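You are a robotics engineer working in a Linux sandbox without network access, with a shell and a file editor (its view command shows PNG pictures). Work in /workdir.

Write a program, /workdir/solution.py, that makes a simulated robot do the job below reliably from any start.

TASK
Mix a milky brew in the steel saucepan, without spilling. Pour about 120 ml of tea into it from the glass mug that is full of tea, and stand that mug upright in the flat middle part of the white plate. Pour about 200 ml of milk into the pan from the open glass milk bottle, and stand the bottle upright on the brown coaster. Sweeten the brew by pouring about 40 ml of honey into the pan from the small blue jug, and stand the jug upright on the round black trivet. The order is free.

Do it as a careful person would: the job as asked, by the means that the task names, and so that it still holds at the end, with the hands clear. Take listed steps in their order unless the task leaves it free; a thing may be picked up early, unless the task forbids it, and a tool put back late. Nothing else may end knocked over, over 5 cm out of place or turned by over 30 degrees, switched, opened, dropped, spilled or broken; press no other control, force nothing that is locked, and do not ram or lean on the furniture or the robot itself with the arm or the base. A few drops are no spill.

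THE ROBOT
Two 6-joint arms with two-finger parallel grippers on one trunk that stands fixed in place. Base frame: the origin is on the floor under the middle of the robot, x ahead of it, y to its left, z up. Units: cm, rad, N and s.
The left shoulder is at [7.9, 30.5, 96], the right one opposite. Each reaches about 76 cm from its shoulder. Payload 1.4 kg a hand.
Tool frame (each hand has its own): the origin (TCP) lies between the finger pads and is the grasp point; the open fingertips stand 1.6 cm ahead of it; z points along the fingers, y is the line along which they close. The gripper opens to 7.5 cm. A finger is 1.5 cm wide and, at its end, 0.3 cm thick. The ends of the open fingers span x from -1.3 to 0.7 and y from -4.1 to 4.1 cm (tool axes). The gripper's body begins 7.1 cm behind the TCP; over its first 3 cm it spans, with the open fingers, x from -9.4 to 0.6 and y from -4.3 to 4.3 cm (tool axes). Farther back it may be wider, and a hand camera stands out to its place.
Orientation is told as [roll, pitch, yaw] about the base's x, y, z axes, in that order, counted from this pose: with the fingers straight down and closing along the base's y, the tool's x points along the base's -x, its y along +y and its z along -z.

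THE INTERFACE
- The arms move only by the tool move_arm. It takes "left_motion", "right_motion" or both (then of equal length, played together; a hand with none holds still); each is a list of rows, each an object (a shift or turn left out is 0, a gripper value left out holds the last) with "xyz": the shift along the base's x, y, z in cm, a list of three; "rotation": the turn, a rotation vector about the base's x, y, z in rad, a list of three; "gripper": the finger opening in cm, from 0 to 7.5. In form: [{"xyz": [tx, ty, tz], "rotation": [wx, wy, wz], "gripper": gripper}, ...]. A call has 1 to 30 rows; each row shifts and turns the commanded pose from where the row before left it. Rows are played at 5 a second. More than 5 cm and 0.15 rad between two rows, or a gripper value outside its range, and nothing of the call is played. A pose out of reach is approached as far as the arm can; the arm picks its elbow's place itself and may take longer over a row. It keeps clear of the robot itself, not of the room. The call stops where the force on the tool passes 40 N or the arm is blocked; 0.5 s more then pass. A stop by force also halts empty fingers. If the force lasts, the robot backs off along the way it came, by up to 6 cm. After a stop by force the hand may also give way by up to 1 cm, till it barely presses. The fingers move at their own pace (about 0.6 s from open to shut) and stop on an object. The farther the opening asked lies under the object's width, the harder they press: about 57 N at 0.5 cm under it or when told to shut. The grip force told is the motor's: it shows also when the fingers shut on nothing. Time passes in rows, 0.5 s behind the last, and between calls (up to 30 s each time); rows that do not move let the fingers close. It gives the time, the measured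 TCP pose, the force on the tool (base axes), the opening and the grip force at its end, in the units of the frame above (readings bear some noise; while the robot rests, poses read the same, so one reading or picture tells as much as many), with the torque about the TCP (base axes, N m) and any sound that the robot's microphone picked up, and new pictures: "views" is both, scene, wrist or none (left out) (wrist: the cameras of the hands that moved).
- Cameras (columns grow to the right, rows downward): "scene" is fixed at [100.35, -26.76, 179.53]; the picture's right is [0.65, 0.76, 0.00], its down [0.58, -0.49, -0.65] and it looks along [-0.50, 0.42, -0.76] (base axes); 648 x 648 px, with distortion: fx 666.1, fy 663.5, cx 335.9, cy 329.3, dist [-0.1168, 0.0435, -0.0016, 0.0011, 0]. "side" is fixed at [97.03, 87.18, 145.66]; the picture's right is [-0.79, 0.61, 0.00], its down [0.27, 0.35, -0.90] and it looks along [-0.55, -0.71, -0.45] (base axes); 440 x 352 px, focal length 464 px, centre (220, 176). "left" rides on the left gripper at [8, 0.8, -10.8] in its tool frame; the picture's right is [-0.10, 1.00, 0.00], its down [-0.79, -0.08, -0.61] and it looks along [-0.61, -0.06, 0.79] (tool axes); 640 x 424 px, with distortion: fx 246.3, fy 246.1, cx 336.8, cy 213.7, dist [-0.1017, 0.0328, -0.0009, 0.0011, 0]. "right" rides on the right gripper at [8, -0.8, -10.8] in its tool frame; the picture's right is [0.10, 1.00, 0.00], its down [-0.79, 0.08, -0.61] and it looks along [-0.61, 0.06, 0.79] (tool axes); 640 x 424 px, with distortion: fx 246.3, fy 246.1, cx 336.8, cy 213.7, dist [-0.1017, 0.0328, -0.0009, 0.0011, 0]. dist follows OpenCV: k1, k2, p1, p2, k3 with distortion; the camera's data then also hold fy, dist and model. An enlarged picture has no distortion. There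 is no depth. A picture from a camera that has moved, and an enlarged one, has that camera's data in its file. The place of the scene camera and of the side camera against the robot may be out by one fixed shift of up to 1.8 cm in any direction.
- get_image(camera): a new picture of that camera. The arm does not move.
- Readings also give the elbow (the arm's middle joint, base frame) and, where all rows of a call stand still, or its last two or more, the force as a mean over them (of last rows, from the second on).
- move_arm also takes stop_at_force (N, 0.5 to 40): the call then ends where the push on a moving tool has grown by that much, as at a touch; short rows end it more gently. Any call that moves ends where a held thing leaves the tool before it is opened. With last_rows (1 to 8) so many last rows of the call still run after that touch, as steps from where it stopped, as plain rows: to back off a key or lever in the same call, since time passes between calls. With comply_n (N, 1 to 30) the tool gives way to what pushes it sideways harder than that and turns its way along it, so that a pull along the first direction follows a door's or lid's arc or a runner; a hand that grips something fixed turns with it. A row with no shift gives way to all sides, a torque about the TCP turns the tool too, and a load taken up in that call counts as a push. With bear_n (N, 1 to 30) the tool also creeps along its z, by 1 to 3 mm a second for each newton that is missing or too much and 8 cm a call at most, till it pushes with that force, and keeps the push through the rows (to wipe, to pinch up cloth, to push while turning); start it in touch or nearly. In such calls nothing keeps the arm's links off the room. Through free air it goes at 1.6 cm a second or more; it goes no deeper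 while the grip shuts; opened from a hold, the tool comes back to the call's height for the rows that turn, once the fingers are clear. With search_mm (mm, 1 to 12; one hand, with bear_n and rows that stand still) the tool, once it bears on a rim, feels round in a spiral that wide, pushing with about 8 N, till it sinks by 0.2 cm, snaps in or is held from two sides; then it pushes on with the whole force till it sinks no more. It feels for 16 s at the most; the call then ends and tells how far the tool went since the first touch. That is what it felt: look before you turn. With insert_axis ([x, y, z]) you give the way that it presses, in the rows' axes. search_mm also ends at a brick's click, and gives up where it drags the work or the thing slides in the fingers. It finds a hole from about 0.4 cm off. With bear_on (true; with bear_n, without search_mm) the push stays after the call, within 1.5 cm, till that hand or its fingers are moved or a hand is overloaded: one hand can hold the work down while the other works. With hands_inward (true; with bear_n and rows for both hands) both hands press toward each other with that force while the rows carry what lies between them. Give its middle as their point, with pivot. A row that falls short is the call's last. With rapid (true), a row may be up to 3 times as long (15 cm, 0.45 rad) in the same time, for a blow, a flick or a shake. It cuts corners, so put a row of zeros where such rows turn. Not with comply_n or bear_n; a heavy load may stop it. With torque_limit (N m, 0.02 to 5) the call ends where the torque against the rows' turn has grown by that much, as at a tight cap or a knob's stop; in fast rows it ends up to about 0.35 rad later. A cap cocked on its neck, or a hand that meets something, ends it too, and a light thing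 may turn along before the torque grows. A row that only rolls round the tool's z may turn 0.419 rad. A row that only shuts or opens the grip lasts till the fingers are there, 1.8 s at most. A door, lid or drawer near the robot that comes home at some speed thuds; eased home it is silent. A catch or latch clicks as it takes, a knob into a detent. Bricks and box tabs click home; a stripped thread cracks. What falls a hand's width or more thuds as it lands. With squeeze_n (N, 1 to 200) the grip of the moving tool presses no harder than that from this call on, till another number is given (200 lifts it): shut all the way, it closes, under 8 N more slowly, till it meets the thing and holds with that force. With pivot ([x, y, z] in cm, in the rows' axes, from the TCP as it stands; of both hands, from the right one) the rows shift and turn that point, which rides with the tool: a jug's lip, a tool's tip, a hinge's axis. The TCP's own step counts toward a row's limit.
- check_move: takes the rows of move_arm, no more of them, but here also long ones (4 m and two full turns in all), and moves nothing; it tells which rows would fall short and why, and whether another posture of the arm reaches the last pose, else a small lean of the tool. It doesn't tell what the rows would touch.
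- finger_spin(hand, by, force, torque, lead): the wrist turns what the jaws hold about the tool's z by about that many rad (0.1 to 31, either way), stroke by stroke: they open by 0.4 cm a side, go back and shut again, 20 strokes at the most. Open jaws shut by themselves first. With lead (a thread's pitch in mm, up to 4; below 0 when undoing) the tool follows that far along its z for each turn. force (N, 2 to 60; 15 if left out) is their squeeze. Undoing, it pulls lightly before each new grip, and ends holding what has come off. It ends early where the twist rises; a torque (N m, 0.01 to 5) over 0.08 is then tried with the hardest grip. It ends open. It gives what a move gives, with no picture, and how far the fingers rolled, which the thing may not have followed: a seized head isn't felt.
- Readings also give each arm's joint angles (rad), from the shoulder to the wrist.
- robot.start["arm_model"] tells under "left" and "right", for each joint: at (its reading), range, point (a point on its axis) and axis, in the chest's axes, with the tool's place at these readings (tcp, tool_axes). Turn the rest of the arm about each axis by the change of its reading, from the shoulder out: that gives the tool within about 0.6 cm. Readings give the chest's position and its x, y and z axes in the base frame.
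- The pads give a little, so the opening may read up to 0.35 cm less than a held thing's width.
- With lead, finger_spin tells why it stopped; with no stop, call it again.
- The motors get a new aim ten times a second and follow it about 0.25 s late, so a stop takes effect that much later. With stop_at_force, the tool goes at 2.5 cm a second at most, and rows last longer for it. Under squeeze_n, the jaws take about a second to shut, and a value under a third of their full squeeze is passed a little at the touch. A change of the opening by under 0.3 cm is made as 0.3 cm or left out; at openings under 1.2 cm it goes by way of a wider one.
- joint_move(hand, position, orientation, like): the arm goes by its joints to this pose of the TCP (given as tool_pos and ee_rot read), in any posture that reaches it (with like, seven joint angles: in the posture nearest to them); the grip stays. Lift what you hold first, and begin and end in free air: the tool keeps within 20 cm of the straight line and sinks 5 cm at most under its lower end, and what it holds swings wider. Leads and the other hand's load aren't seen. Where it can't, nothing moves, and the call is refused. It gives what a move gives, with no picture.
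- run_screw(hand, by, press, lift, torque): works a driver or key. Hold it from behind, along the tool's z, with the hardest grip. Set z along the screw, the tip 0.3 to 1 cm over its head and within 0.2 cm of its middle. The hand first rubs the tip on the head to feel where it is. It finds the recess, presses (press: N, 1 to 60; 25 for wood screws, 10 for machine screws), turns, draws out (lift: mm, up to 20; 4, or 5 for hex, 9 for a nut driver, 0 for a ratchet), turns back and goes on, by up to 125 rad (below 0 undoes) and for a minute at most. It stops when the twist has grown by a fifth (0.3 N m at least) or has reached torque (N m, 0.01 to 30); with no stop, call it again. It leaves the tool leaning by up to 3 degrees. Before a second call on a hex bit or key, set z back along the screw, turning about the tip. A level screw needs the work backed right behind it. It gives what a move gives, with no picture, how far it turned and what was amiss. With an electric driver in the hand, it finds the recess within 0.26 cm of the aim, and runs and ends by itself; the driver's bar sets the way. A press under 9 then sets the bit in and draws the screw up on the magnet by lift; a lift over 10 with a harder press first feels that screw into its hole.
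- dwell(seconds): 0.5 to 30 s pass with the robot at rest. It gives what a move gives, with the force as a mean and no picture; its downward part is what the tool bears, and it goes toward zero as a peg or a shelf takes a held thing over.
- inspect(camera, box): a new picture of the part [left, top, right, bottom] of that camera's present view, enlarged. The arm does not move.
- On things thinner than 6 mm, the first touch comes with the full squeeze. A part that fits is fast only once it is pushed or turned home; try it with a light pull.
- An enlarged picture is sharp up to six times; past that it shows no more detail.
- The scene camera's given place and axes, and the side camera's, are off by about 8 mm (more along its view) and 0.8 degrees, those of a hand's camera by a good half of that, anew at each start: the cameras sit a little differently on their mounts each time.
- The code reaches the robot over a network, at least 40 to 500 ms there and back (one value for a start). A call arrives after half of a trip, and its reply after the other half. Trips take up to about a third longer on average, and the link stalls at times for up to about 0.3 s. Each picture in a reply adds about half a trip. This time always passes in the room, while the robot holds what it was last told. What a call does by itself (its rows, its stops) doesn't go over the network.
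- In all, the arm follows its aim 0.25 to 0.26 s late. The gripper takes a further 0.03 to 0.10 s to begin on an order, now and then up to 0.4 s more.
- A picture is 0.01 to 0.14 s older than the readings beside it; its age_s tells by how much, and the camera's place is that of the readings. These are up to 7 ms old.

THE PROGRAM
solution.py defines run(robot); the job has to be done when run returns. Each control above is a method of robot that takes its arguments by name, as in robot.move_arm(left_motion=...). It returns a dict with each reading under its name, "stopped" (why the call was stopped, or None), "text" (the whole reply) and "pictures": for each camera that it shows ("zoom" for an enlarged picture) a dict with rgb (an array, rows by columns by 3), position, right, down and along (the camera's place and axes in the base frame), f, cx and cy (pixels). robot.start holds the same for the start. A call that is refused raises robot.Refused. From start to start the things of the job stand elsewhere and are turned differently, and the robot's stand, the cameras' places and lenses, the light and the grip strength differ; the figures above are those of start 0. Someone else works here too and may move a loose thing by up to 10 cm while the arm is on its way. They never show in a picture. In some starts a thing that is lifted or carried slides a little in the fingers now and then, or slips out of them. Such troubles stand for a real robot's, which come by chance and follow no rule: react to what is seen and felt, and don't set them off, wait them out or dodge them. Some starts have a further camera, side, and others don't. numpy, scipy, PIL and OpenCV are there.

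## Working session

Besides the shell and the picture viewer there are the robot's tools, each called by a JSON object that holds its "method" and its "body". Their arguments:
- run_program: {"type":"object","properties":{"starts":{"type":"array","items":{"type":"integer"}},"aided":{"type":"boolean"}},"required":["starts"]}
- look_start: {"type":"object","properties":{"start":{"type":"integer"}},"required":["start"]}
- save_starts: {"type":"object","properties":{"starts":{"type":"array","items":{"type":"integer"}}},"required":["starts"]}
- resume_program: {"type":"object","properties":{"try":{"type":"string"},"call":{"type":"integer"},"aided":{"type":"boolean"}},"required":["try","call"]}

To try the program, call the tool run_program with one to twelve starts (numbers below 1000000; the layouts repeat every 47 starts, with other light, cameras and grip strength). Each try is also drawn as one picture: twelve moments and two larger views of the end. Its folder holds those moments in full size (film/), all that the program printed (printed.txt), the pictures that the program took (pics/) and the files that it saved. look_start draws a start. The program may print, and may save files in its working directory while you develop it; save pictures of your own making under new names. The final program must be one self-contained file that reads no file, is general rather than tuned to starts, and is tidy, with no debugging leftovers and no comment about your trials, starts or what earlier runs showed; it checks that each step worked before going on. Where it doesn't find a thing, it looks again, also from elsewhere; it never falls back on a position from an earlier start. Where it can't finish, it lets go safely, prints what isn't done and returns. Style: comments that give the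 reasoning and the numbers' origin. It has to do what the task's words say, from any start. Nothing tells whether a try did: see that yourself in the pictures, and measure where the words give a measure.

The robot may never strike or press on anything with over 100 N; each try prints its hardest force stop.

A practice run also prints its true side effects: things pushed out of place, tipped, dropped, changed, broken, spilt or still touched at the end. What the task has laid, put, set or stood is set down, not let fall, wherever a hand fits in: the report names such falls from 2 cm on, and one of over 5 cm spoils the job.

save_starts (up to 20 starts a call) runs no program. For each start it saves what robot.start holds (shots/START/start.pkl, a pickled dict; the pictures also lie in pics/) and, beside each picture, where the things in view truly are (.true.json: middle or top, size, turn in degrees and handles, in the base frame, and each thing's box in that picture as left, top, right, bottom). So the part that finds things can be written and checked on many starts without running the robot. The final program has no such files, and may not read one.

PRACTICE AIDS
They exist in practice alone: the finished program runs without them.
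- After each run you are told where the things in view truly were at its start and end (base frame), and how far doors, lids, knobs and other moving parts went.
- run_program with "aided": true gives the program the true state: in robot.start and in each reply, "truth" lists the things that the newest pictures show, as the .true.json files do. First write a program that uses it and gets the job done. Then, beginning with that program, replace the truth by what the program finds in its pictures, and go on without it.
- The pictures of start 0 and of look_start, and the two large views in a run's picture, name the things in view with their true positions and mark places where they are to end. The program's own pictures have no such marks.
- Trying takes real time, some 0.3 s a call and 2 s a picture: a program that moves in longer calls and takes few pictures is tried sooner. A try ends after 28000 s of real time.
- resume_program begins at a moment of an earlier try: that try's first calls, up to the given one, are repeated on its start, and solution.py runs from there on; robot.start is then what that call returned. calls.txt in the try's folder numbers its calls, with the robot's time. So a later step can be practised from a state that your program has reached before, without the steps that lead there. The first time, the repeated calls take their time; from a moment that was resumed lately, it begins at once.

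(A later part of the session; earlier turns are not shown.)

```bash
cd /workdir; cat src/f_robot.py
```

```text
# ---------------------------------------------------------------- driving the arms

EMPTY = 4.8   # fingers that have shut farther than this have lost their grip on any of the vessels
LEVER = 17.0  # a turn of the hand counts as the way of a point this far from its axis, cm


def gap_between(a, b):
    """The shift and the turn (a rotation vector) that lead from pose `a` to pose `b`."""
    return b.p - a.p, turn_vector(b.R @ np.swapaxes(a.R, -1, -2))


class Arm:
    """One arm. Its joints are soft: a full bottle pulls the hand down by 6 cm. So each joint is
    commanded beyond its aim, by what the load will bend it and by a trim for its friction.
    `reading` and `command` are in the robot's terms; `pose` and `aim` are mended by what the
    hand's camera has shown of the reading's error."""

    def __init__(self, robot, hand):
        self.robot, self.hand = robot, hand
        self.offset, self.skew = np.zeros(3), np.eye(3)  # that error: base frame, tool frame
        self.read(robot.start)
        self.aim = self.command = self.pose
        self.vessel = self.hold = self.lost = None  # `lost`: a vessel that slipped out, and its last pose
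        self.weight, self.centre = 0.0, np.zeros(3)  # the load that the command allows for (N, tool frame)
        self.trim = np.zeros((2, 3))  # a shift and a turn

    def read(self, reply):
        axes = Rotation.from_euler("xyz", reply[f"{self.hand}_ee_rot"]).as_matrix() @ np.diag([-1.0, 1.0, -1.0])
        self.reading = Pose(np.array(reply[f"{self.hand}_tool_pos"], float), axes)
        self.opening = reply[f"{self.hand}_grip_width"]
        self.time = reply["time_s"]  # DEV

    @property
    def pose(self):
        return Pose(self.reading.p + self.offset, self.reading.R @ self.skew)

    def mend(self, twist, shift):
        """Takes note that the hand is truly turned by `twist` and shifted by `shift` from its pose."""
        own = turn(turn_vector(twist) @ self.pose.R)
        self.offset, self.skew = self.offset + shift, self.skew @ own
        self.aim = Pose(self.aim.p + shift, self.aim.R @ own)

    def mover(self):
        return Mover(self.hand, self.vessel, self.hold, self.opening)

    def load(self):
        """The held vessel's pose."""
        return self.pose @ self.hold

    def angles(self, tool):
        return joint_angles(self.hand, Pose(tool.p - self.offset, tool.R @ self.skew.T))

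    def commands_for(self, path, weights):
        path = Pose(path.p + self.trim[0], turn(self.trim[1]) @ path.R)
        angles = self.angles(path) - np.asarray(weights)[..., None] * sag(self.hand, path, self.centre)
        angles[..., 2] = np.maximum(angles[..., 2], FOREARM_BEND + 0.1)  # the elbow never quite straight
        return tool_pose(self.hand, np.clip(angles, LIMITS[0] + 0.005, LIMITS[1] - 0.005))

    def start_afresh(self):
        """Takes the command to be what holds the hand where it is."""
        self.trim = np.zeros((2, 3))
        self.command = self.commands_for(self.pose, self.weight)

    def play(self, rows):
        try:
            reply = self.robot.move_arm(**{f"{self.hand}_motion": rows})
        except self.robot.Refused as refusal:
            raise Trouble(f"the {self.hand} arm refused a move: {refusal}") from None
        self.read(reply)
        stopped = reply["stopped"] or ""
        if self.vessel and (self.opening < EMPTY or "left the tool" in stopped):
            self.lost, self.vessel, self.weight = (self.vessel, self.load()), None, 0.0
        if stopped or "out of reach" in reply["text"]:  # either way the robot has cut the command short
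            self.start_afresh()
        if stopped or self.lost:
            self.aim = self.pose
            raise Trouble(f"the {self.lost[0]} slipped out of the {self.hand} hand" if self.lost else stopped)

    def step_through(self, commands):
        """Plays one row for each of the commands. The robot rounds rows, so that is done here
        already, and each row makes up for the rounding of the last."""
        rows = []
        for command in zip(*chain(commands)):
            shift, twist = gap_between(self.command, Pose(*command))
            shift *= min(1, 4.9 / (np.linalg.norm(shift) + 1e-9))
            twist *= min(1, 0.148 / (np.linalg.norm(twist) + 1e-9))
            shift, twist = shift.round(2), twist.round(4)
            rows.append({"xyz": shift.tolist(), "rotation": twist.tolist()})
            self.command = Pose(self.command.p + shift, turn(twist) @ self.command.R)
        self.play(rows)

    def drive(self, commands, pace):
        """Takes the command along a path at up to `pace` cm a row, easing in and out of each call."""
        path = chain(self.command, commands)
        shifts, turns = gap_between(path.at(slice(-1)), path.at(slice(1, None)))
        steps = np.maximum(np.linalg.norm(shifts, axis=1), LEVER * np.linalg.norm(turns, axis=1)) + 1e-6
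        run = np.r_[0, np.cumsum(steps)]
        axes_at = Slerp(run, Rotation.from_matrix(path.R))
        stops = np.linspace(0, run[-1], int(run[-1] / (26 * pace)) + 2)
        for begin, end in zip(stops, stops[1:]):
            count = int((end - begin) / pace) + 4
            speeds = np.minimum(np.minimum(np.arange(count), np.arange(count)[::-1]) + 0.5, 3)
            at = np.minimum(begin + (end - begin) * np.cumsum(speeds) / speeds.sum(), run[-1])
            self.step_through(Pose(np.stack([np.interp(at, run, column) for column in path.p.T], -1),
                                   axes_at(at).as_matrix()))

    def go(self, path, pace=2.4, keep_trim=False):
        """Moves the hand along a path of poses. The trim only holds for the last direction."""
        path = chain(path)
        self.aim, self.trim = path.at(-1), self.trim * keep_trim
        self.drive(self.commands_for(path, self.weight), pace)

    def settle(self, within=0.2, tries=4):
        """Trims the command until the hand reads its aim. Friction takes up to 3.5 cm and 4.5 degrees."""
        for _ in range(tries):
            missing = np.array(gap_between(self.pose, self.aim))
            if (np.linalg.norm(missing, axis=1) * [1, LEVER / 1.5]).max() < within:
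                return
            trim = self.trim + 0.9 * missing
            self.trim = trim / np.maximum(np.linalg.norm(trim, axis=1) / [4.5, 6 * DEG], 1)[:, None]
            self.go(self.aim, 1.0, keep_trim=True)
        missing = np.linalg.norm(self.aim.p - self.pose.p)
        if missing > 2.0:
            self.go(self.pose, 1.0)
            raise Trouble(f"the {self.hand} hand stays {missing:.1f} cm short of its aim")

    def borne(self):
        """The weight that bends the joints as they read now, give or take 0.7 N of friction."""
        give = sag(self.hand, self.pose, self.centre)
        return float(give @ (self.angles(self.pose) - joint_angles(self.hand, self.command)) / (give @ give))

    def grip(self, opening):
        self.play([{"gripper": float(opening)}, {}, {}, {}])

    def wait(self, seconds):
        self.read(self.robot.dwell(seconds=seconds))


# ---------------------------------------------------------------- looking

SURE = 0.7  # from this verdict of judge on, a thing counts as found; bare worktop gets under 0.4


def thing_screens(name, pose):
    """Balls that hide what the thing hides."""
    balls = SHAPES[name].balls
    return placed(balls + [0, 0, 0, 1.0] * (balls[:, 3:] == 0), pose)


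class Eyes:
    """Takes pictures, with the cameras' errors mended and what hides things marked, and keeps
    the map `things`: the pose of each thing that stands on the worktop."""

    def __init__(self, robot, arms):
        self.robot, self.arms, self.things = robot, arms, {}
        self.settled = set()  # vessels that have been seen on their mats
        self.first = dict(robot.start["pictures"])
        self.fixed = ["scene"]  # the fixed cameras that agree with the map
        self.mends = {name: upright(np.zeros(3)) for name in self.first}  # a hand's is in its tool frame
        self.whites = {name: worktop_tone(View(picture)) for name, picture in self.first.items() if name not in arms}
        self.first_readings = {hand: arm.reading for hand, arm in arms.items()}

    def _view(self, camera, picture, about, reading=None):
        mend = self.mends[camera]
        if camera in self.arms:
            mend = self.arms[camera].pose @ mend @ (reading or self.arms[camera].reading).inverse()
        view = View(picture, mend)
        view.white = self.whites.get(camera, view.white)
        return self.screened(view, about)

    def screened(self, view, about):
        """The view with all that may hide the thing `about` marked."""
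        screens = [arm_screens(hand, arm.pose, arm.opening) for hand, arm in self.arms.items()]
        solid = dict(self.things, **{arm.vessel: arm.load() for arm in self.arms.values() if arm.vessel})
        screens += [thing_screens(name, pose) for name, pose in solid.items() if name != about and not SHAPES[name].flat]
        screens, view = np.vstack(screens), copy.copy(view)
        # A camera can't be hidden by its own housing and stalk.
        view.screens = screens[np.linalg.norm(screens[:, :3] - view.eye, axis=1) > screens[:, 3] + 2.5]
        return view

    def expected(self, camera, about=None):
        """The camera as it stands now, without taking a picture: to tell what it would see."""
        return self._view(camera, self.first[camera], about, self.first_readings.get(camera))

    def shows(self, camera, name):
        return shown(self.expected(camera, name), SHAPES[name], self.things[name])

    def wide(self, camera, about=None):
        return self._view(camera, self.robot.get_image(camera=camera)["pictures"][camera], about)

    def close(self, camera, name, pose, margin, turned=False):
        """An enlarged picture of the thing at that pose, however it is `turned`, with `margin` cm round it."""
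        points = (pose @ upright(np.zeros(3), AZIMUTHS * turned)).carry(SHAPES[name].balls[:, :3]).reshape(-1, 3)
        points = (points + margin * np.vstack([np.eye(3), -np.eye(3)])[:, None]).reshape(-1, 3)
        reply = self.robot.inspect(camera=camera, box=self.expected(camera).box_round(points))
        return self._view(camera, reply["pictures"]["zoom"], name)

    def height_at(self, name, place):
        """The height at which the thing stands there: a vessel may stand on its mat."""
        job = JOBS.get(name)
        if job and job.mat in self.things and np.hypot(*(place - self.things[job.mat].p)[:2]) < SHAPES[job.mat].width:
            return COUNTER + job.seat
        return COUNTER

    def verify(self, camera, name, guess, across):
        """The thing's pose by an enlarged picture, and how sure that is."""
        view, shape = self.close(camera, name, guess, across + 1, True), SHAPES[name]
        pose, sure = locate(view, shape, guess, across, 0.015, turned=not shape.glass)
        pose = faced(view, shape, pose) if shape.labels else pose
        keep("verify " + camera, view, name, pose, sure=sure)  # DEV
        return stood(view, shape, pose, self.height_at(name, pose.p)), sure

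    def search(self, view, camera, name, around=None):
        """Looks for the thing all over the worktop within reach, or up to 12 cm `around` a pose.
        The likeliest places in the wide picture are checked in enlarged ones. Gives its pose or None."""
        view, best = self.screened(view, name), (None, SURE)
        places = grid([40, 54, 68, 82], np.arange(-63, 78, 14), [COUNTER])
        if around is not None:
            places = grid([-6.5, 6.5], [-6.5, 6.5], [COUNTER]) + around.p * [1, 1, 0]
        tiles = [upright(place, 0.0 if around is None else azimuth_of(around.R[:, 0])) for place in places]
        others = without(self.things, name, *[job.mat for vessel, job in JOBS.items() if vessel == name],
                         *[vessel for vessel, job in JOBS.items() if job.mat == name])
        for guess in candidates(view, SHAPES[name], tiles, grid(span(7, 0.5), span(7, 0.5), [0]), 0.3, 4, others):
            if shown(view, SHAPES[name], guess) > 0.4:
                best = max(best, self.verify(camera, name, guess, 1.5), key=lambda pair: pair[1])
            if best[1] > SURE + 0.2:
                break
        return best[0]

    def search_missing(self, camera):
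        """The things that stand out most come first, as each one found rules its place out."""
        held = [arm.vessel for arm in self.arms.values()]
        missing = [name for name in ("trivet", "plate", "pan", "jug", "bottle", "coaster", "mug")
                   if name not in self.things and name not in held]
        view = self.wide(camera) if missing else None
        for name in missing:
            found = self.search(view, camera, name)
            if found is not None:
                self.things[name] = found

    def resected(self, view, tilt):
        """The turn and shift by which the view's camera is truly off, going by the things on the map."""
        seen = {}
        for name, pose in self.things.items():
            own = self.screened(view, name)
            if shown(own, SHAPES[name], pose) > 0.4:
                found, sure = locate(own, SHAPES[name], pose, 6, tilt)
                if sure > SURE:
                    seen[name] = found
        print("resect by", list(seen))  # DEV
        keep("resect", view, None, None, seen={n: tuple(p) for n, p in seen.items()}, things={n: tuple(p) for n, p in self.things.items()})  # DEV
        return resect(view, seen, self.things) if len(seen) >= 3 else None

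    def calibrate_hand(self, arm):
        """Mends the camera's mount by the fingers and the hand's axes by the things. Gives the
        shift of the map against the arm's reading, or None if too few things are in view."""
        arm.mend(arm.reading.R @ arm.pose.R.T, -arm.offset)
        self.mends[arm.hand] = upright(np.zeros(3))
        picture = self.robot.get_image(camera=arm.hand)["pictures"][arm.hand]
        self.whites[arm.hand] = worktop_tone(self._view(arm.hand, picture, None))
        self.mends[arm.hand] = mount_error(View(picture), arm.pose)
        view = self._view(arm.hand, picture, None)
        error = self.resected(view, 0.05)
        if error is None:
            return None
        twist, shift = error
        print("hand", arm.hand, turn_vector(twist) / DEG, shift, view.eye - arm.pose.p)  # DEV
        arm.mend(twist, shift + (np.eye(3) - twist) @ (view.eye - arm.pose.p))
        return shift

    def calibrate_side(self):
        if "side" in self.first and "side" not in self.fixed:
            view = self.wide("side")
            error = self.resected(view, 0.015)
            if error is not None:
                twist, shift = error
                self.mends["side"] = Pose(view.eye + shift - twist @ view.eye, twist)
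                self.fixed.append("side")

    def shift_map(self, by):
        for name, pose in self.things.items():
            self.things[name] = pose.shifted(by)
        for camera in self.fixed:
            self.mends[camera] = self.mends[camera].shifted(by)
        for arm in self.arms.values():
            arm.mend(np.eye(3), by)

    def face(self, name, cameras):
        """Settles how the thing is turned. Glass may mislead one view, so the views' scores are summed."""
        shape, pose = SHAPES[name], self.things[name]
        turns = all_round(shape)
        scores = np.zeros(len(turns))
        for camera in cameras:
            if self.shows(camera, name) > 0.4:
                view = self.close(camera, name, pose, 2.5, True)
                found, sure = locate(view, shape, pose, 1.5, 0.015)
                if sure > SURE - 0.15:
                    scores += turn_scores(view, shape, Pose(found.p, pose.R), turns)
        self.things[name] = pose @ upright(np.zeros(3), turns[scores.argmax()])

    def confirm(self, name):
        """Looks at where a vessel that was just put down truly stands."""
        for camera in self.fixed:
            if self.shows(camera, name) > 0.4:
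                found, sure = self.verify(camera, name, self.things[name], 2.0)
                print("confirm", name, camera, found.p - self.things[name].p, wrap(azimuth_of(found.R[:, 0]) - azimuth_of(self.things[name].R[:, 0])) / DEG, round(sure, 2))  # DEV
                if sure > SURE - 0.15:
                    self.things[name] = found
                    return

    def refresh(self):
        """Checks the map against the fixed cameras. Gives the things that aren't where they were;
        those that aren't found nearby are taken off the map."""
        views, changed = {}, []
        for name, pose in list(self.things.items()):
            shares = {camera: self.shows(camera, name) for camera in self.fixed}
            camera = next((camera for camera in shares if shares[camera] > 0.5), "scene")
            if shares[camera] < 0.35 or name in self.settled:
                continue
            views[camera] = views.get(camera) or self.wide(camera)
            view = self.screened(views[camera], name)
            found, sure = follow(view, SHAPES[name], pose, grid(span(1, 0.1), span(1, 0.1), [0]),
                                 [0.2, 0.2, 0.01, 0.005, 0.005, 0.03], details=not SHAPES[name].glass)
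            if sure > SURE and np.linalg.norm(found.p - pose.p) < 0.7:
                continue
            print("doubt", name, camera, round(sure, 2), found.p - pose.p, round(self.shows(camera, name), 2))  # DEV
            found, sure = self.verify(camera, name, pose, 1.5)
            if sure < SURE - 0.1:
                # A thing that is half hidden or faintly there stays, unless it shows somewhere else.
                found = self.search(view, camera, name, pose) or (pose if sure > 0.45 or shares[camera] < 0.6 else None)
            print("  found", found and (found.p - pose.p, round(wrap(azimuth_of(found.R[:, 0]) - azimuth_of(pose.R[:, 0])) / DEG)), round(sure, 2))  # DEV
            if found is None:
                del self.things[name]
            elif np.linalg.norm(found.p - pose.p) > 1.2 or (name == "pan" and found.R[:, 0] @ pose.R[:, 0] < np.cos(5 * DEG)):
                self.things[name] = found
            else:
                continue
            changed.append(name)
        return changed
```

```bash
cd /workdir; cat src/g_cook.py
```

```text
# ---------------------------------------------------------------- the job

CLOSE_SURE = 0.4  # SURE for a hand's camera at close range, where glass shows few edges
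ERRANDS = 14      # in all; seven do when nothing goes wrong
TROUBLES = 8      # after so many it gives up
LOOKOUTS = (-8 * DEG, -24 * DEG, 10 * DEG)  # swings of the arm, one after the other if a thing isn't found


class Cook:
    def __init__(self, robot):
        self.arms = {hand: Arm(robot, hand) for hand in SIDE}
        self.eyes = Eyes(robot, self.arms)
        self.things = self.eyes.things
        self.first_places = {}
        self.full, self.left = {}, {}  # what each vessel held before its pour, and holds now, ml
        self.poured = set()
        self.failures = []  # grasps that went wrong
        self.errand = None
        self.origin = self.stand = None  # where its vessel was taken, and where it is taken or put now
        self.setbacks = 0                # since it was taken
        self.loose = 0.0                 # the opening at which it has slid too far

    # ------------------------------------------------------------ getting about

    def fold(self, arm):
        """Takes the arm from its first pose to behind the worktop's edge. The fingers may stand
        close to the things, so they first go straight back at their own height."""
        out = hanging(arm.hand, SIDE[arm.hand] * azimuth_of(arm.pose.p - shoulder(arm.hand))).p
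        arm.go(chain(Pose(np.r_[out[:2], arm.pose.p[2]], arm.pose.R), Pose(out, arm.pose.R)))
        arm.go(sweep(arm.hand, arm.aim, hanging(arm.hand, PARKED)))

    def travel(self, arm, end, watch=True):
        """Goes to that pose, and checks after each leg that no one has moved anything."""
        if self.is_parked(arm):
            arm.go(sweep(arm.hand, arm.aim, lookout(arm.hand)))
        mover = arm.mover()
        legs, safe = mover.route(arm.aim, end, self.things)
        print("travel", mover.dev, len(legs))  # DEV
        if watch and not safe:
            raise Trouble(f"the {arm.hand} arm finds no clear way")
        for leg in legs:
            arm.go(leg, 2.4 if arm.vessel is None else 1.6)
            moved = watch and self.eyes.refresh()
            if moved:
                raise Trouble(f"not where it was: {', '.join(moved)}")

    @staticmethod
    def is_parked(arm):
        return np.linalg.norm(arm.aim.p - hanging(arm.hand, PARKED).p) < 8

    def park(self, arm):
        if not self.is_parked(arm):
            self.travel(arm, lookout(arm.hand), watch=False)
            arm.go(sweep(arm.hand, arm.aim, hanging(arm.hand, PARKED)))

    def survey(self):
        """Completes the map, and brings it and all cameras into line with the arms' readings."""
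        eyes = self.eyes
        for swing in LOOKOUTS:
            eyes.search_missing("scene")
            for arm in self.arms.values():
                arm.go(sweep(arm.hand, arm.aim, lookout(arm.hand, swing)))
            shifts = [shift for shift in map(eyes.calibrate_hand, self.arms.values()) if shift is not None]
            if shifts:
                eyes.shift_map(-np.mean(shifts, 0) * [1, 1, 0])
            eyes.calibrate_side()
            for camera in eyes.fixed + list(SIDE):
                eyes.search_missing(camera)
            for name in self.things:
                if not SHAPES[name].flat and name not in eyes.settled:
                    eyes.face(name, ["scene", *SIDE])
            for arm in self.arms.values():
                self.park(arm)
            if len(self.things) == len(SHAPES):
                break
        self.first_places = {**self.things, **self.first_places}

    # ------------------------------------------------------------ taking

    def aim_at(self, arm, name):
        """Finds the vessel from where the hand will come at it. It stands upright where the map has
        it, so what the hand's camera sees otherwise is the error of the arm's reading."""
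        shape, pose = SHAPES[name], self.things[name]
        view = self.eyes.close(arm.hand, name, pose, 2.5)
        found, sure = locate(view, shape, pose, 2.5, 0.03 if name == "mug" else 0.05)
        if shape.labels:
            found, sure = follow(view, shape, faced(view, shape, found), grid(*[span(0.9, 0.1)] * 3), [0.3] * 3 + [0.02, 0.02, 0.05])
        keep("aim", view, name, found, sure=sure)  # DEV
        print("aim", found.p - pose.p, found.R[:2, 2] / DEG, wrap(azimuth_of(found.R[:, 0]) - azimuth_of(pose.R[:, 0])) / DEG, round(sure, 2))  # DEV
        if sure < CLOSE_SURE:
            raise Trouble(f"the {arm.hand} hand doesn't see the {name} before it")
        twist = turn(np.cross(found.R[:, 2], UP))
        arm.mend(twist, pose.p - arm.pose.p - twist @ (found.p - arm.pose.p))
        if name != "mug":  # whose clear handle shows better from above
            self.things[name] = upright(pose.p, azimuth_of(found.R[:, 0]))
            if shape.spout and np.linalg.norm(turn_vector(self.things[name].R @ pose.R.T)) > 8 * DEG:
                raise Trouble(f"the {name} is turned otherwise than it seemed")

    def home_in(self, arm, name):
        """The same from nearer by, for the shift alone."""
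        shape, pose = SHAPES[name], self.things[name]
        view = self.eyes.close(arm.hand, name, pose, 0.8)
        found, sure = follow(view, shape, pose, grid(*[span(0.6, 0.1)] * 3), [0.3] * 3 + [0.01, 0.01, 0.05])
        keep("home", view, name, found, sure=sure)  # DEV
        print("home", found.p - pose.p, found.R[:2, 2] / DEG, round(sure, 2))  # DEV
        if sure < CLOSE_SURE:
            raise Trouble(f"the {arm.hand} hand has lost sight of the {name}")
        arm.mend(np.eye(3), middle_of(shape, pose) - middle_of(shape, found))

    def take(self, grasp):
        arm, name, shape = self.arms[grasp.hand], grasp.vessel, SHAPES[grasp.vessel]
        self.eyes.settled.discard(name)
        stand = best_stand(grasp, self.things[name], self.things, [JOBS[name].mat])
        self.stand, self.origin, self.setbacks = stand, stand.pose, 0
        goal = grasp.mover().tool_for(stand.pose)
        away = slides(goal, stand.way).at(0).p - goal.p
        self.travel(arm, goal.shifted(away))
        arm.settle(0.4)
        self.aim_at(arm, name)
        for share in (0.8, 0.4, 0.0):
            arm.go(goal.shifted(share * away), 1.0, keep_trim=True)
            arm.settle()
            self.home_in(arm, name)
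        arm.go(goal, 1.0, keep_trim=True)
        arm.settle()
        self.shut_on(arm, grasp)
        arm.weight = JOBS[name].weight(self.left.get(name))
        arm.go(arm.aim, 0.8)
        arm.go(slides(arm.aim, stand.lift).at(slice(None, None, -1)), 0.8)
        self.see_hold(arm)

    def shut_on(self, arm, grasp):
        """Shuts the fingers. Their opening tells whether they hold the vessel where they should."""
        name, shape = grasp.vessel, SHAPES[grasp.vessel]
        arm.grip(0)
        print("shut", name, arm.opening)  # DEV
        low, high, forward, up = grasp.grip.amiss or (0, 0, 0, 0)
        if low < arm.opening < high:
            arm.grip(OPEN)
            arm.go(arm.aim.shifted(forward * heading(azimuth_of(arm.aim.R[:, 2])) + up * UP), 0.5, keep_trim=True)
            arm.settle(0.1, 2)
            arm.grip(0)
            print("shut again", name, arm.opening)  # DEV
        self.loose = min(grasp.grip.loose, arm.opening - 0.1)
        if abs(arm.opening - grasp.grip.width) > 0.7:
            raise Trouble(f"the fingers shut to {arm.opening} cm on the {name}")
        hold = arm.pose.inverse() @ self.things.pop(name)
        axis = hold.p + grasp.grip.height * hold.R[:, 2]
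        arm.vessel, arm.hold = name, hold.shifted(-axis * [0, 1, 0])  # the pads have centred it
        arm.centre = arm.hold.carry(shape.centre[None])[0]
        self.hold0 = arm.hold  # DEV
        self.see_hold(arm)

    def see_hold(self, arm):
        """Takes note of how the vessel has slid in the fingers. Gives the picture."""
        name, shape, view = arm.vessel, SHAPES[arm.vessel], self.eyes.wide(arm.hand, arm.vessel)
        load, hold = arm.load(), self.hold0
        if name == "mug":
            arm.hold = arm.hold.shifted(-slid_down(view, shape, load) * arm.hold.R[:, 2])
            print("hold", name, round((hold.p - arm.hold.p) @ hold.R[:, 2], 2), np.round(slid_down.dev, 2), arm.opening)  # DEV
        else:
            arm.hold = swung(view, shape, arm.pose, arm.hold)
            print("hold", name, arm.hold.p - hold.p, turn_vector(arm.hold.R @ hold.R.T) / DEG, np.round(swung.dev, 2), arm.opening)  # DEV
        arm.centre = arm.hold.carry(shape.centre[None])[0]
        keep("hold", view, name, arm.load(), w=arm.opening, tool=tuple(arm.pose), t=arm.time)  # DEV
        return view

    def sight_load(self, arm):
        """Mends the arm's reading by where a fixed camera sees the held vessel among the things."""
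        shape, load = SHAPES[arm.vessel], arm.load()
        for camera in self.eyes.fixed:
            if shown(self.eyes.expected(camera, arm.vessel), shape, load) > 0.4:
                view = self.eyes.close(camera, arm.vessel, load, 3)
                found, sure = locate(view, shape, load, 2.0, 0.04)
                shift = at_height(view, middle_of(shape, found), middle_of(shape, load)[2]) - middle_of(shape, load)
                keep("load " + camera, view, arm.vessel, found, sure=sure, load=tuple(load))  # DEV
                print("load", camera, shift, found.R[:2, 2] / DEG, load.R[:2, 2] / DEG, round(sure, 2))  # DEV
                if sure > SURE - 0.15:
                    aim = arm.aim
                    arm.mend(np.eye(3), shift)
                    arm.go(aim, 0.8)
                    return

    # ------------------------------------------------------------ pouring

    def pour(self, arm):
        name = arm.vessel
        self.see_hold(arm)
        pour = plan_pour(self.errand.grasp._replace(hold=arm.hold), self.things)
        print("pour", name, round(pour.worth, 2))  # DEV
        if pour.worth < -1:
            raise Trouble(f"held like this, the {name} can't be tilted over the pan")
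        self.travel(arm, arm.mover().tool_for(pour.vessel_at(pour.tilts[0])))
        arm.settle(0.4)
        self.see_hold(arm)
        self.sight_load(arm)
        try:
            (self.pour_by_level if SHAPES[name].glass else self.pour_honey)(arm, pour)
        except Trouble:
            if arm.vessel:
                self.lean(arm, pour, np.arccos(min(arm.load().R[2, 2], 1)), pour.tilts[0])
            raise
        self.poured.add(name)

    def check_hold(self, arm, pour):
        """Makes sure that the pour can go on with the vessel as it now sits in the fingers."""
        if arm.opening < self.loose:
            self.take_back()
            raise Trouble(f"the {arm.vessel} has slid too far in the fingers, and is to be taken anew")
        mover = arm.mover()
        if mover.clearance(mover.tool_for(pour.vessel_at(pour.tilts)), self.things) < min(pour.worth, 0) - 1.5:
            raise Trouble(f"the {arm.vessel} has swung in the fingers, and needs another way of pouring")

    def take_back(self):
        """Changes the errand: the vessel is to go back to where it came from."""
        self.errand = self.errand._replace(pours=False, rest_at=self.origin)

    def lean(self, arm, pour, start, end):
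        """Tilts the vessel at leisure, within the range in which nothing runs out."""
        arm.go(arm.mover().tool_for(pour.vessel_at(np.linspace(start, end, 9))), 1.8)
        arm.settle(0.4, 3)

    def tip(self, arm, pour, tilts, volume):
        """Tilts the vessel to each of `tilts`, one a row, while it empties down to `volume`."""
        path = arm.mover().tool_for(pour.vessel_at(np.asarray(tilts)))
        weights = np.linspace(arm.weight, JOBS[arm.vessel].weight(volume), len(tilts))
        arm.aim, arm.weight = path.at(-1), weights[-1]
        arm.step_through(arm.commands_for(path, weights))

    def gauge(self, arm, expected, doubt):
        """What the upright vessel holds, ml, given what it should hold and how doubtful that is."""
        arm.wait(1.0)
        view = self.see_hold(arm)
        volume = liquid_volume(view, SHAPES[arm.vessel], arm.load(), expected, doubt)
        keep("gauge", view, arm.vessel, arm.load(), expected=expected, doubt=doubt, volume=volume)  # DEV
        print("gauge", arm.vessel, round(expected), volume and round(volume), np.round(liquid_volume.dev, 2))  # DEV
        return volume

    def pour_by_level(self, arm, pour):
        """Pours in portions. The vessel's shape tells the tilt that leaves a given amount in it, but
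        the hand's true tilt is some degrees off, and a degree is 7 ml of tea or 16 ml of milk. So a
        little over half is poured first, and the level after it tells how far off the tilt is."""
        name, shape, job = arm.vessel, SHAPES[arm.vessel], JOBS[arm.vessel]
        tilts = np.arange(110, 30, -0.5) * DEG
        stays = shape.retained(tilts)
        ready, rate, bias = {"mug": (42, 1.5, 0.0), "bottle": (72, 0.8, 5.0)}[name] * np.array(DEG)
        held = self.left.get(name, job.usual)
        self.left[name] = self.gauge(arm, held, 0.2 * job.usual) or held
        goal = self.full.setdefault(name, self.left[name]) - job.millilitres
        for _ in range(4):
            held = self.left[name]
            if held - goal < 0.08 * job.millilitres:
                break
            expected = max(goal + 0.03 * (held - goal), held - 0.55 * job.millilitres if held - goal > 0.8 * job.millilitres else 0)
            top = min(np.interp(expected, stays, tilts) + bias, (job.steepest + 8) * DEG)
            self.check_hold(arm, pour)
            self.lean(arm, pour, pour.tilts[0], ready)
            if shape.labels:  # leaning is what makes the bottle swing
                self.see_hold(arm)
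                self.check_hold(arm, pour)
            self.left[name] = expected
            # A brisk tilt makes a stream that leaves the lip instead of running down the wall.
            self.tip(arm, pour, np.r_[np.linspace(ready, top - 10 * rate, 4)[1:], top - rate * np.arange(10)[::-1], top, top], expected)
            print("top", name, round(top / DEG, 1), "read", round(np.arccos(arm.load().R[2, 2]) / DEG, 1))  # DEV
            self.tip(arm, pour, top - np.array([4, 11, 18, 25, 30, 33]) * DEG, expected)
            self.lean(arm, pour, top - 33 * DEG, pour.tilts[0])
            self.left[name] = self.gauge(arm, expected, 0.3 * job.millilitres) or expected
            arm.weight = job.weight(self.left[name])
            bias = top - np.interp(self.left[name], stays, tilts) + 2 * DEG * (held - self.left[name] < 5)
        say(name, round(self.full[name]), "->", round(self.full[name] - self.left[name]), "bias", round(bias / DEG, 1), end="; ")  # DEV

    def pour_honey(self, arm, pour):
        """The jug hides its level, so it is tilted until honey shows in its spout. The first 3 degrees
        beyond that bring the honey to the lip, and each further one pours 2.5 ml."""
        name, job = arm.vessel, JOBS[arm.vessel]
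        self.check_hold(arm, pour)
        if name not in self.full:
            self.lean(arm, pour, pour.tilts[0], 55 * DEG)
            areas, tilts = [0.0], [55 * DEG]
            while areas[-1] < 0.3 and tilts[-1] < 74 * DEG:
                tilts.append(tilts[-1] + 2 * DEG)
                self.tip(arm, pour, [tilts[-1]] * 3, job.usual)
                areas.append(amber_area(self.see_hold(arm), arm.load()))
                print("amber", round(tilts[-1] / DEG), round(np.arccos(arm.load().R[2, 2]) / DEG, 1), round(areas[-1], 2))  # DEV
            onset = np.interp(0.3, areas[-2:], tilts[-2:])
            self.full[name], self.honey_top = job.usual, onset + (3 + job.millilitres / 2.5) * DEG
            start = tilts[-1]
        else:
            start = 55 * DEG
            self.lean(arm, pour, pour.tilts[0], start)
        top, self.left[name] = self.honey_top, job.usual - job.millilitres
        self.tip(arm, pour, np.linspace(start, top, 10)[1:], job.usual - job.millilitres / 2)
        for _ in range(2):
            arm.wait(1.5)
            self.see_hold(arm)
            self.tip(arm, pour, [top] * 3, self.left[name])
        print("top jug", round(top / DEG, 1), "read", round(np.arccos(arm.load().R[2, 2]) / DEG, 1))  # DEV
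        say("jug top", round(top / DEG, 1), end="; ")  # DEV
        self.tip(arm, pour, top - np.arange(1, 7) * 4 * DEG, self.left[name])
        arm.wait(2.0)  # the last thread of honey breaks off
        self.lean(arm, pour, top - 24 * DEG, pour.tilts[0])

    # ------------------------------------------------------------ putting down

    def put(self, arm):
        name, job, rest_at = arm.vessel, JOBS[arm.vessel], self.errand.rest_at
        self.see_hold(arm)
        grasp = self.errand.grasp._replace(hold=arm.hold)
        self.stand = stand = plan_on_mat(grasp, self.things) if rest_at is None else best_stand(grasp, rest_at, self.things)
        print("put", name, stand.pose.p, round(stand.worth, 2))  # DEV
        self.travel(arm, slides(grasp.mover().tool_for(stand.pose), stand.lift).at(0))
        arm.settle(0.4)
        self.see_hold(arm)
        self.sight_load(arm)
        goal = arm.mover().tool_for(stand.pose)
        arm.go(chain(slides(goal, stand.lift).at(slice(1, -1)), goal.shifted(0.8 * UP)), 0.8)
        arm.settle(0.25)
        # The hand stops making up for the weight as it sinks, so whatever is below takes it over.
        path, weights = line(arm.aim, goal.shifted(-0.7 * UP), 10), np.linspace(1.3, 0, 10).clip(0, 1) * arm.weight
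        arm.aim, arm.weight = path.at(-1), 0.0
        arm.step_through(arm.commands_for(path, weights))
        load = arm.load()
        print("down", load.p - stand.pose.p, load.R[:2, 2] / DEG, round(arm.borne(), 1))  # DEV
        # A vessel that has slid down in the fingers touches early, and one that has slid up late.
        if not -1.5 < load.p[2] - stand.pose.p[2] < 2.0 + 0.5 * self.setbacks:
            arm.weight = job.weight(self.left.get(name))
            raise Trouble(f"the {name} came down {load.p[2] - stand.pose.p[2]:.1f} cm off the height of its place")
        arm.go(arm.pose, 0.5)
        self.things[name] = upright(np.r_[load.p[:2], stand.pose.p[2]], azimuth_of(load.R[:, 0]))
        arm.vessel = None
        self.withdraw(arm)
        self.eyes.confirm(name)
        if self.on_mat(name):
            self.eyes.settled.add(name)

    def withdraw(self, arm):
        """Opens the hand, draws it off the way that was planned for this grip, and parks the arm."""
        arm.weight = 0.0
        arm.grip(OPEN)
        arm.go(slides(arm.aim, self.stand.way).at(slice(None, None, -1)), 1.0)
        self.park(arm)

    # ------------------------------------------------------------ the course of the job

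    def on_mat(self, name):
        job = JOBS[name]
        return (name in self.things and job.mat in self.things
                and np.hypot(*(self.things[name].p - self.things[job.mat].p)[:2]) < job.leeway + 2.0)

    def unfinished(self):
        return [name for name in JOBS if name not in self.poured or not self.on_mat(name)]

    def preference(self, grasp):
        """What counts for a grasp besides room: that it hasn't failed, and shows the liquid's level."""
        failed = sum(other.hand == grasp.hand and np.allclose(other.hold.R, grasp.hold.R) for other in self.failures)
        bare = np.mean(~SHAPES[grasp.vessel].labelled(azimuth_of(grasp.eye()) + span(55 * DEG, 5 * DEG), 5.0, 0.3))
        return -0.3 * failed - (0.0 if grasp.vessel in self.poured else 4 * max(0.2 - bare, 0))

    def choose(self):
        """The next errand: in the order of JOBS, unless a vessel is hemmed in and another isn't."""
        # The strip of worktop that the jug first stands in is bare, and so are the vessels' first places.
        spots = [pose.p * [1, 1, 0] + COUNTER * UP for name, pose in self.first_places.items() if name in JOBS]
        errands = []
        for name in self.unfinished():
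            if {name, "pan", JOBS[name].mat} <= set(self.things):
                strip = self.first_places.get("jug", self.things[name]).p + grid([0], span(24, 6), [0])
                errands.append(plan_errand(name, self.things, name not in self.poured, np.vstack([strip, *spots]), self.preference))
                e = errands[-1]  # DEV
                print("errand", name, round(e.worth, 2), e.grasp.hand, e.grasp.grip.height, e.pours, e.rest_at and e.rest_at.p)  # DEV
                if errands[-1].tightest() > -0.3:
                    break
        return max((errand for errand in errands if errand.tightest() > -0.9), key=Errand.tightest, default=None)

    def holder(self):
        return next((arm for arm in self.arms.values() if arm.vessel), None)

    def recover(self):
        """After trouble, a vessel that is still held stays so, but after the third setback it is to
        go back. Empty hands draw off, and the map is made anew."""
        if self.holder():
            self.setbacks += 1
            if self.setbacks > 2:
                self.take_back()
            for camera in self.eyes.fixed:
                self.eyes.search_missing(camera)
            return
        name = None
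        if self.errand:
            arm, name = self.arms[self.errand.grasp.hand], self.errand.grasp.vessel
            if arm.lost:  # it is looked for below where it was
                load, arm.lost = arm.lost[1], None
                self.things[name] = upright(np.r_[load.p[:2], self.eyes.height_at(name, load.p)], azimuth_of(load.R[:, 0]))
            if arm.opening < OPEN - 0.3 or (name in self.things and np.hypot(*(self.things[name].p - arm.pose.p)[:2]) < 6):
                self.failures.append(self.errand.grasp)
                self.withdraw(arm)
        for arm in self.arms.values():
            if len(self.things) < len(SHAPES) and not self.is_parked(arm):
                arm.go(arm.aim.shifted(max(lookout(arm.hand).p[2] - arm.aim.p[2], 0) * UP))  # above whatever is lost
            self.park(arm)
        if name in self.things:
            self.eyes.confirm(name)
        self.eyes.refresh()
        self.survey()

    def run_errand(self):
        """Carries on with the vessel in hand, or takes the next. Tells whether there was one."""
        arm = self.holder()
        if arm is None:
            if self.eyes.refresh() and len(self.things) < len(SHAPES):
                self.survey()
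            self.errand = self.choose()
            if self.errand is None:
                return False
            arm = self.arms[self.errand.grasp.hand]
            self.take(self.errand.grasp)
        if self.errand.pours and arm.vessel not in self.poured:
            self.pour(arm)
        self.put(arm)
        return True

    def begin(self):
        for arm in self.arms.values():
            self.fold(arm)
        self.survey()

    def work(self):
        prepare, errands, troubles = self.begin, 0, 0
        while (errands < ERRANDS and troubles < TROUBLES) or (self.holder() and troubles < TROUBLES + 4):
            if troubles >= TROUBLES:
                self.take_back()
            try:
                if prepare:
                    prepare()
                prepare = None
                if not self.run_errand():
                    break
                errands += 1
            except Trouble as trouble:
                say("Trouble:", trouble)  # DEV
                prepare, troubles = self.recover, troubles + 1
        for name in self.unfinished():
            say("Not done:", name)  # DEV


def run(robot):
    Cook(robot).work()
```

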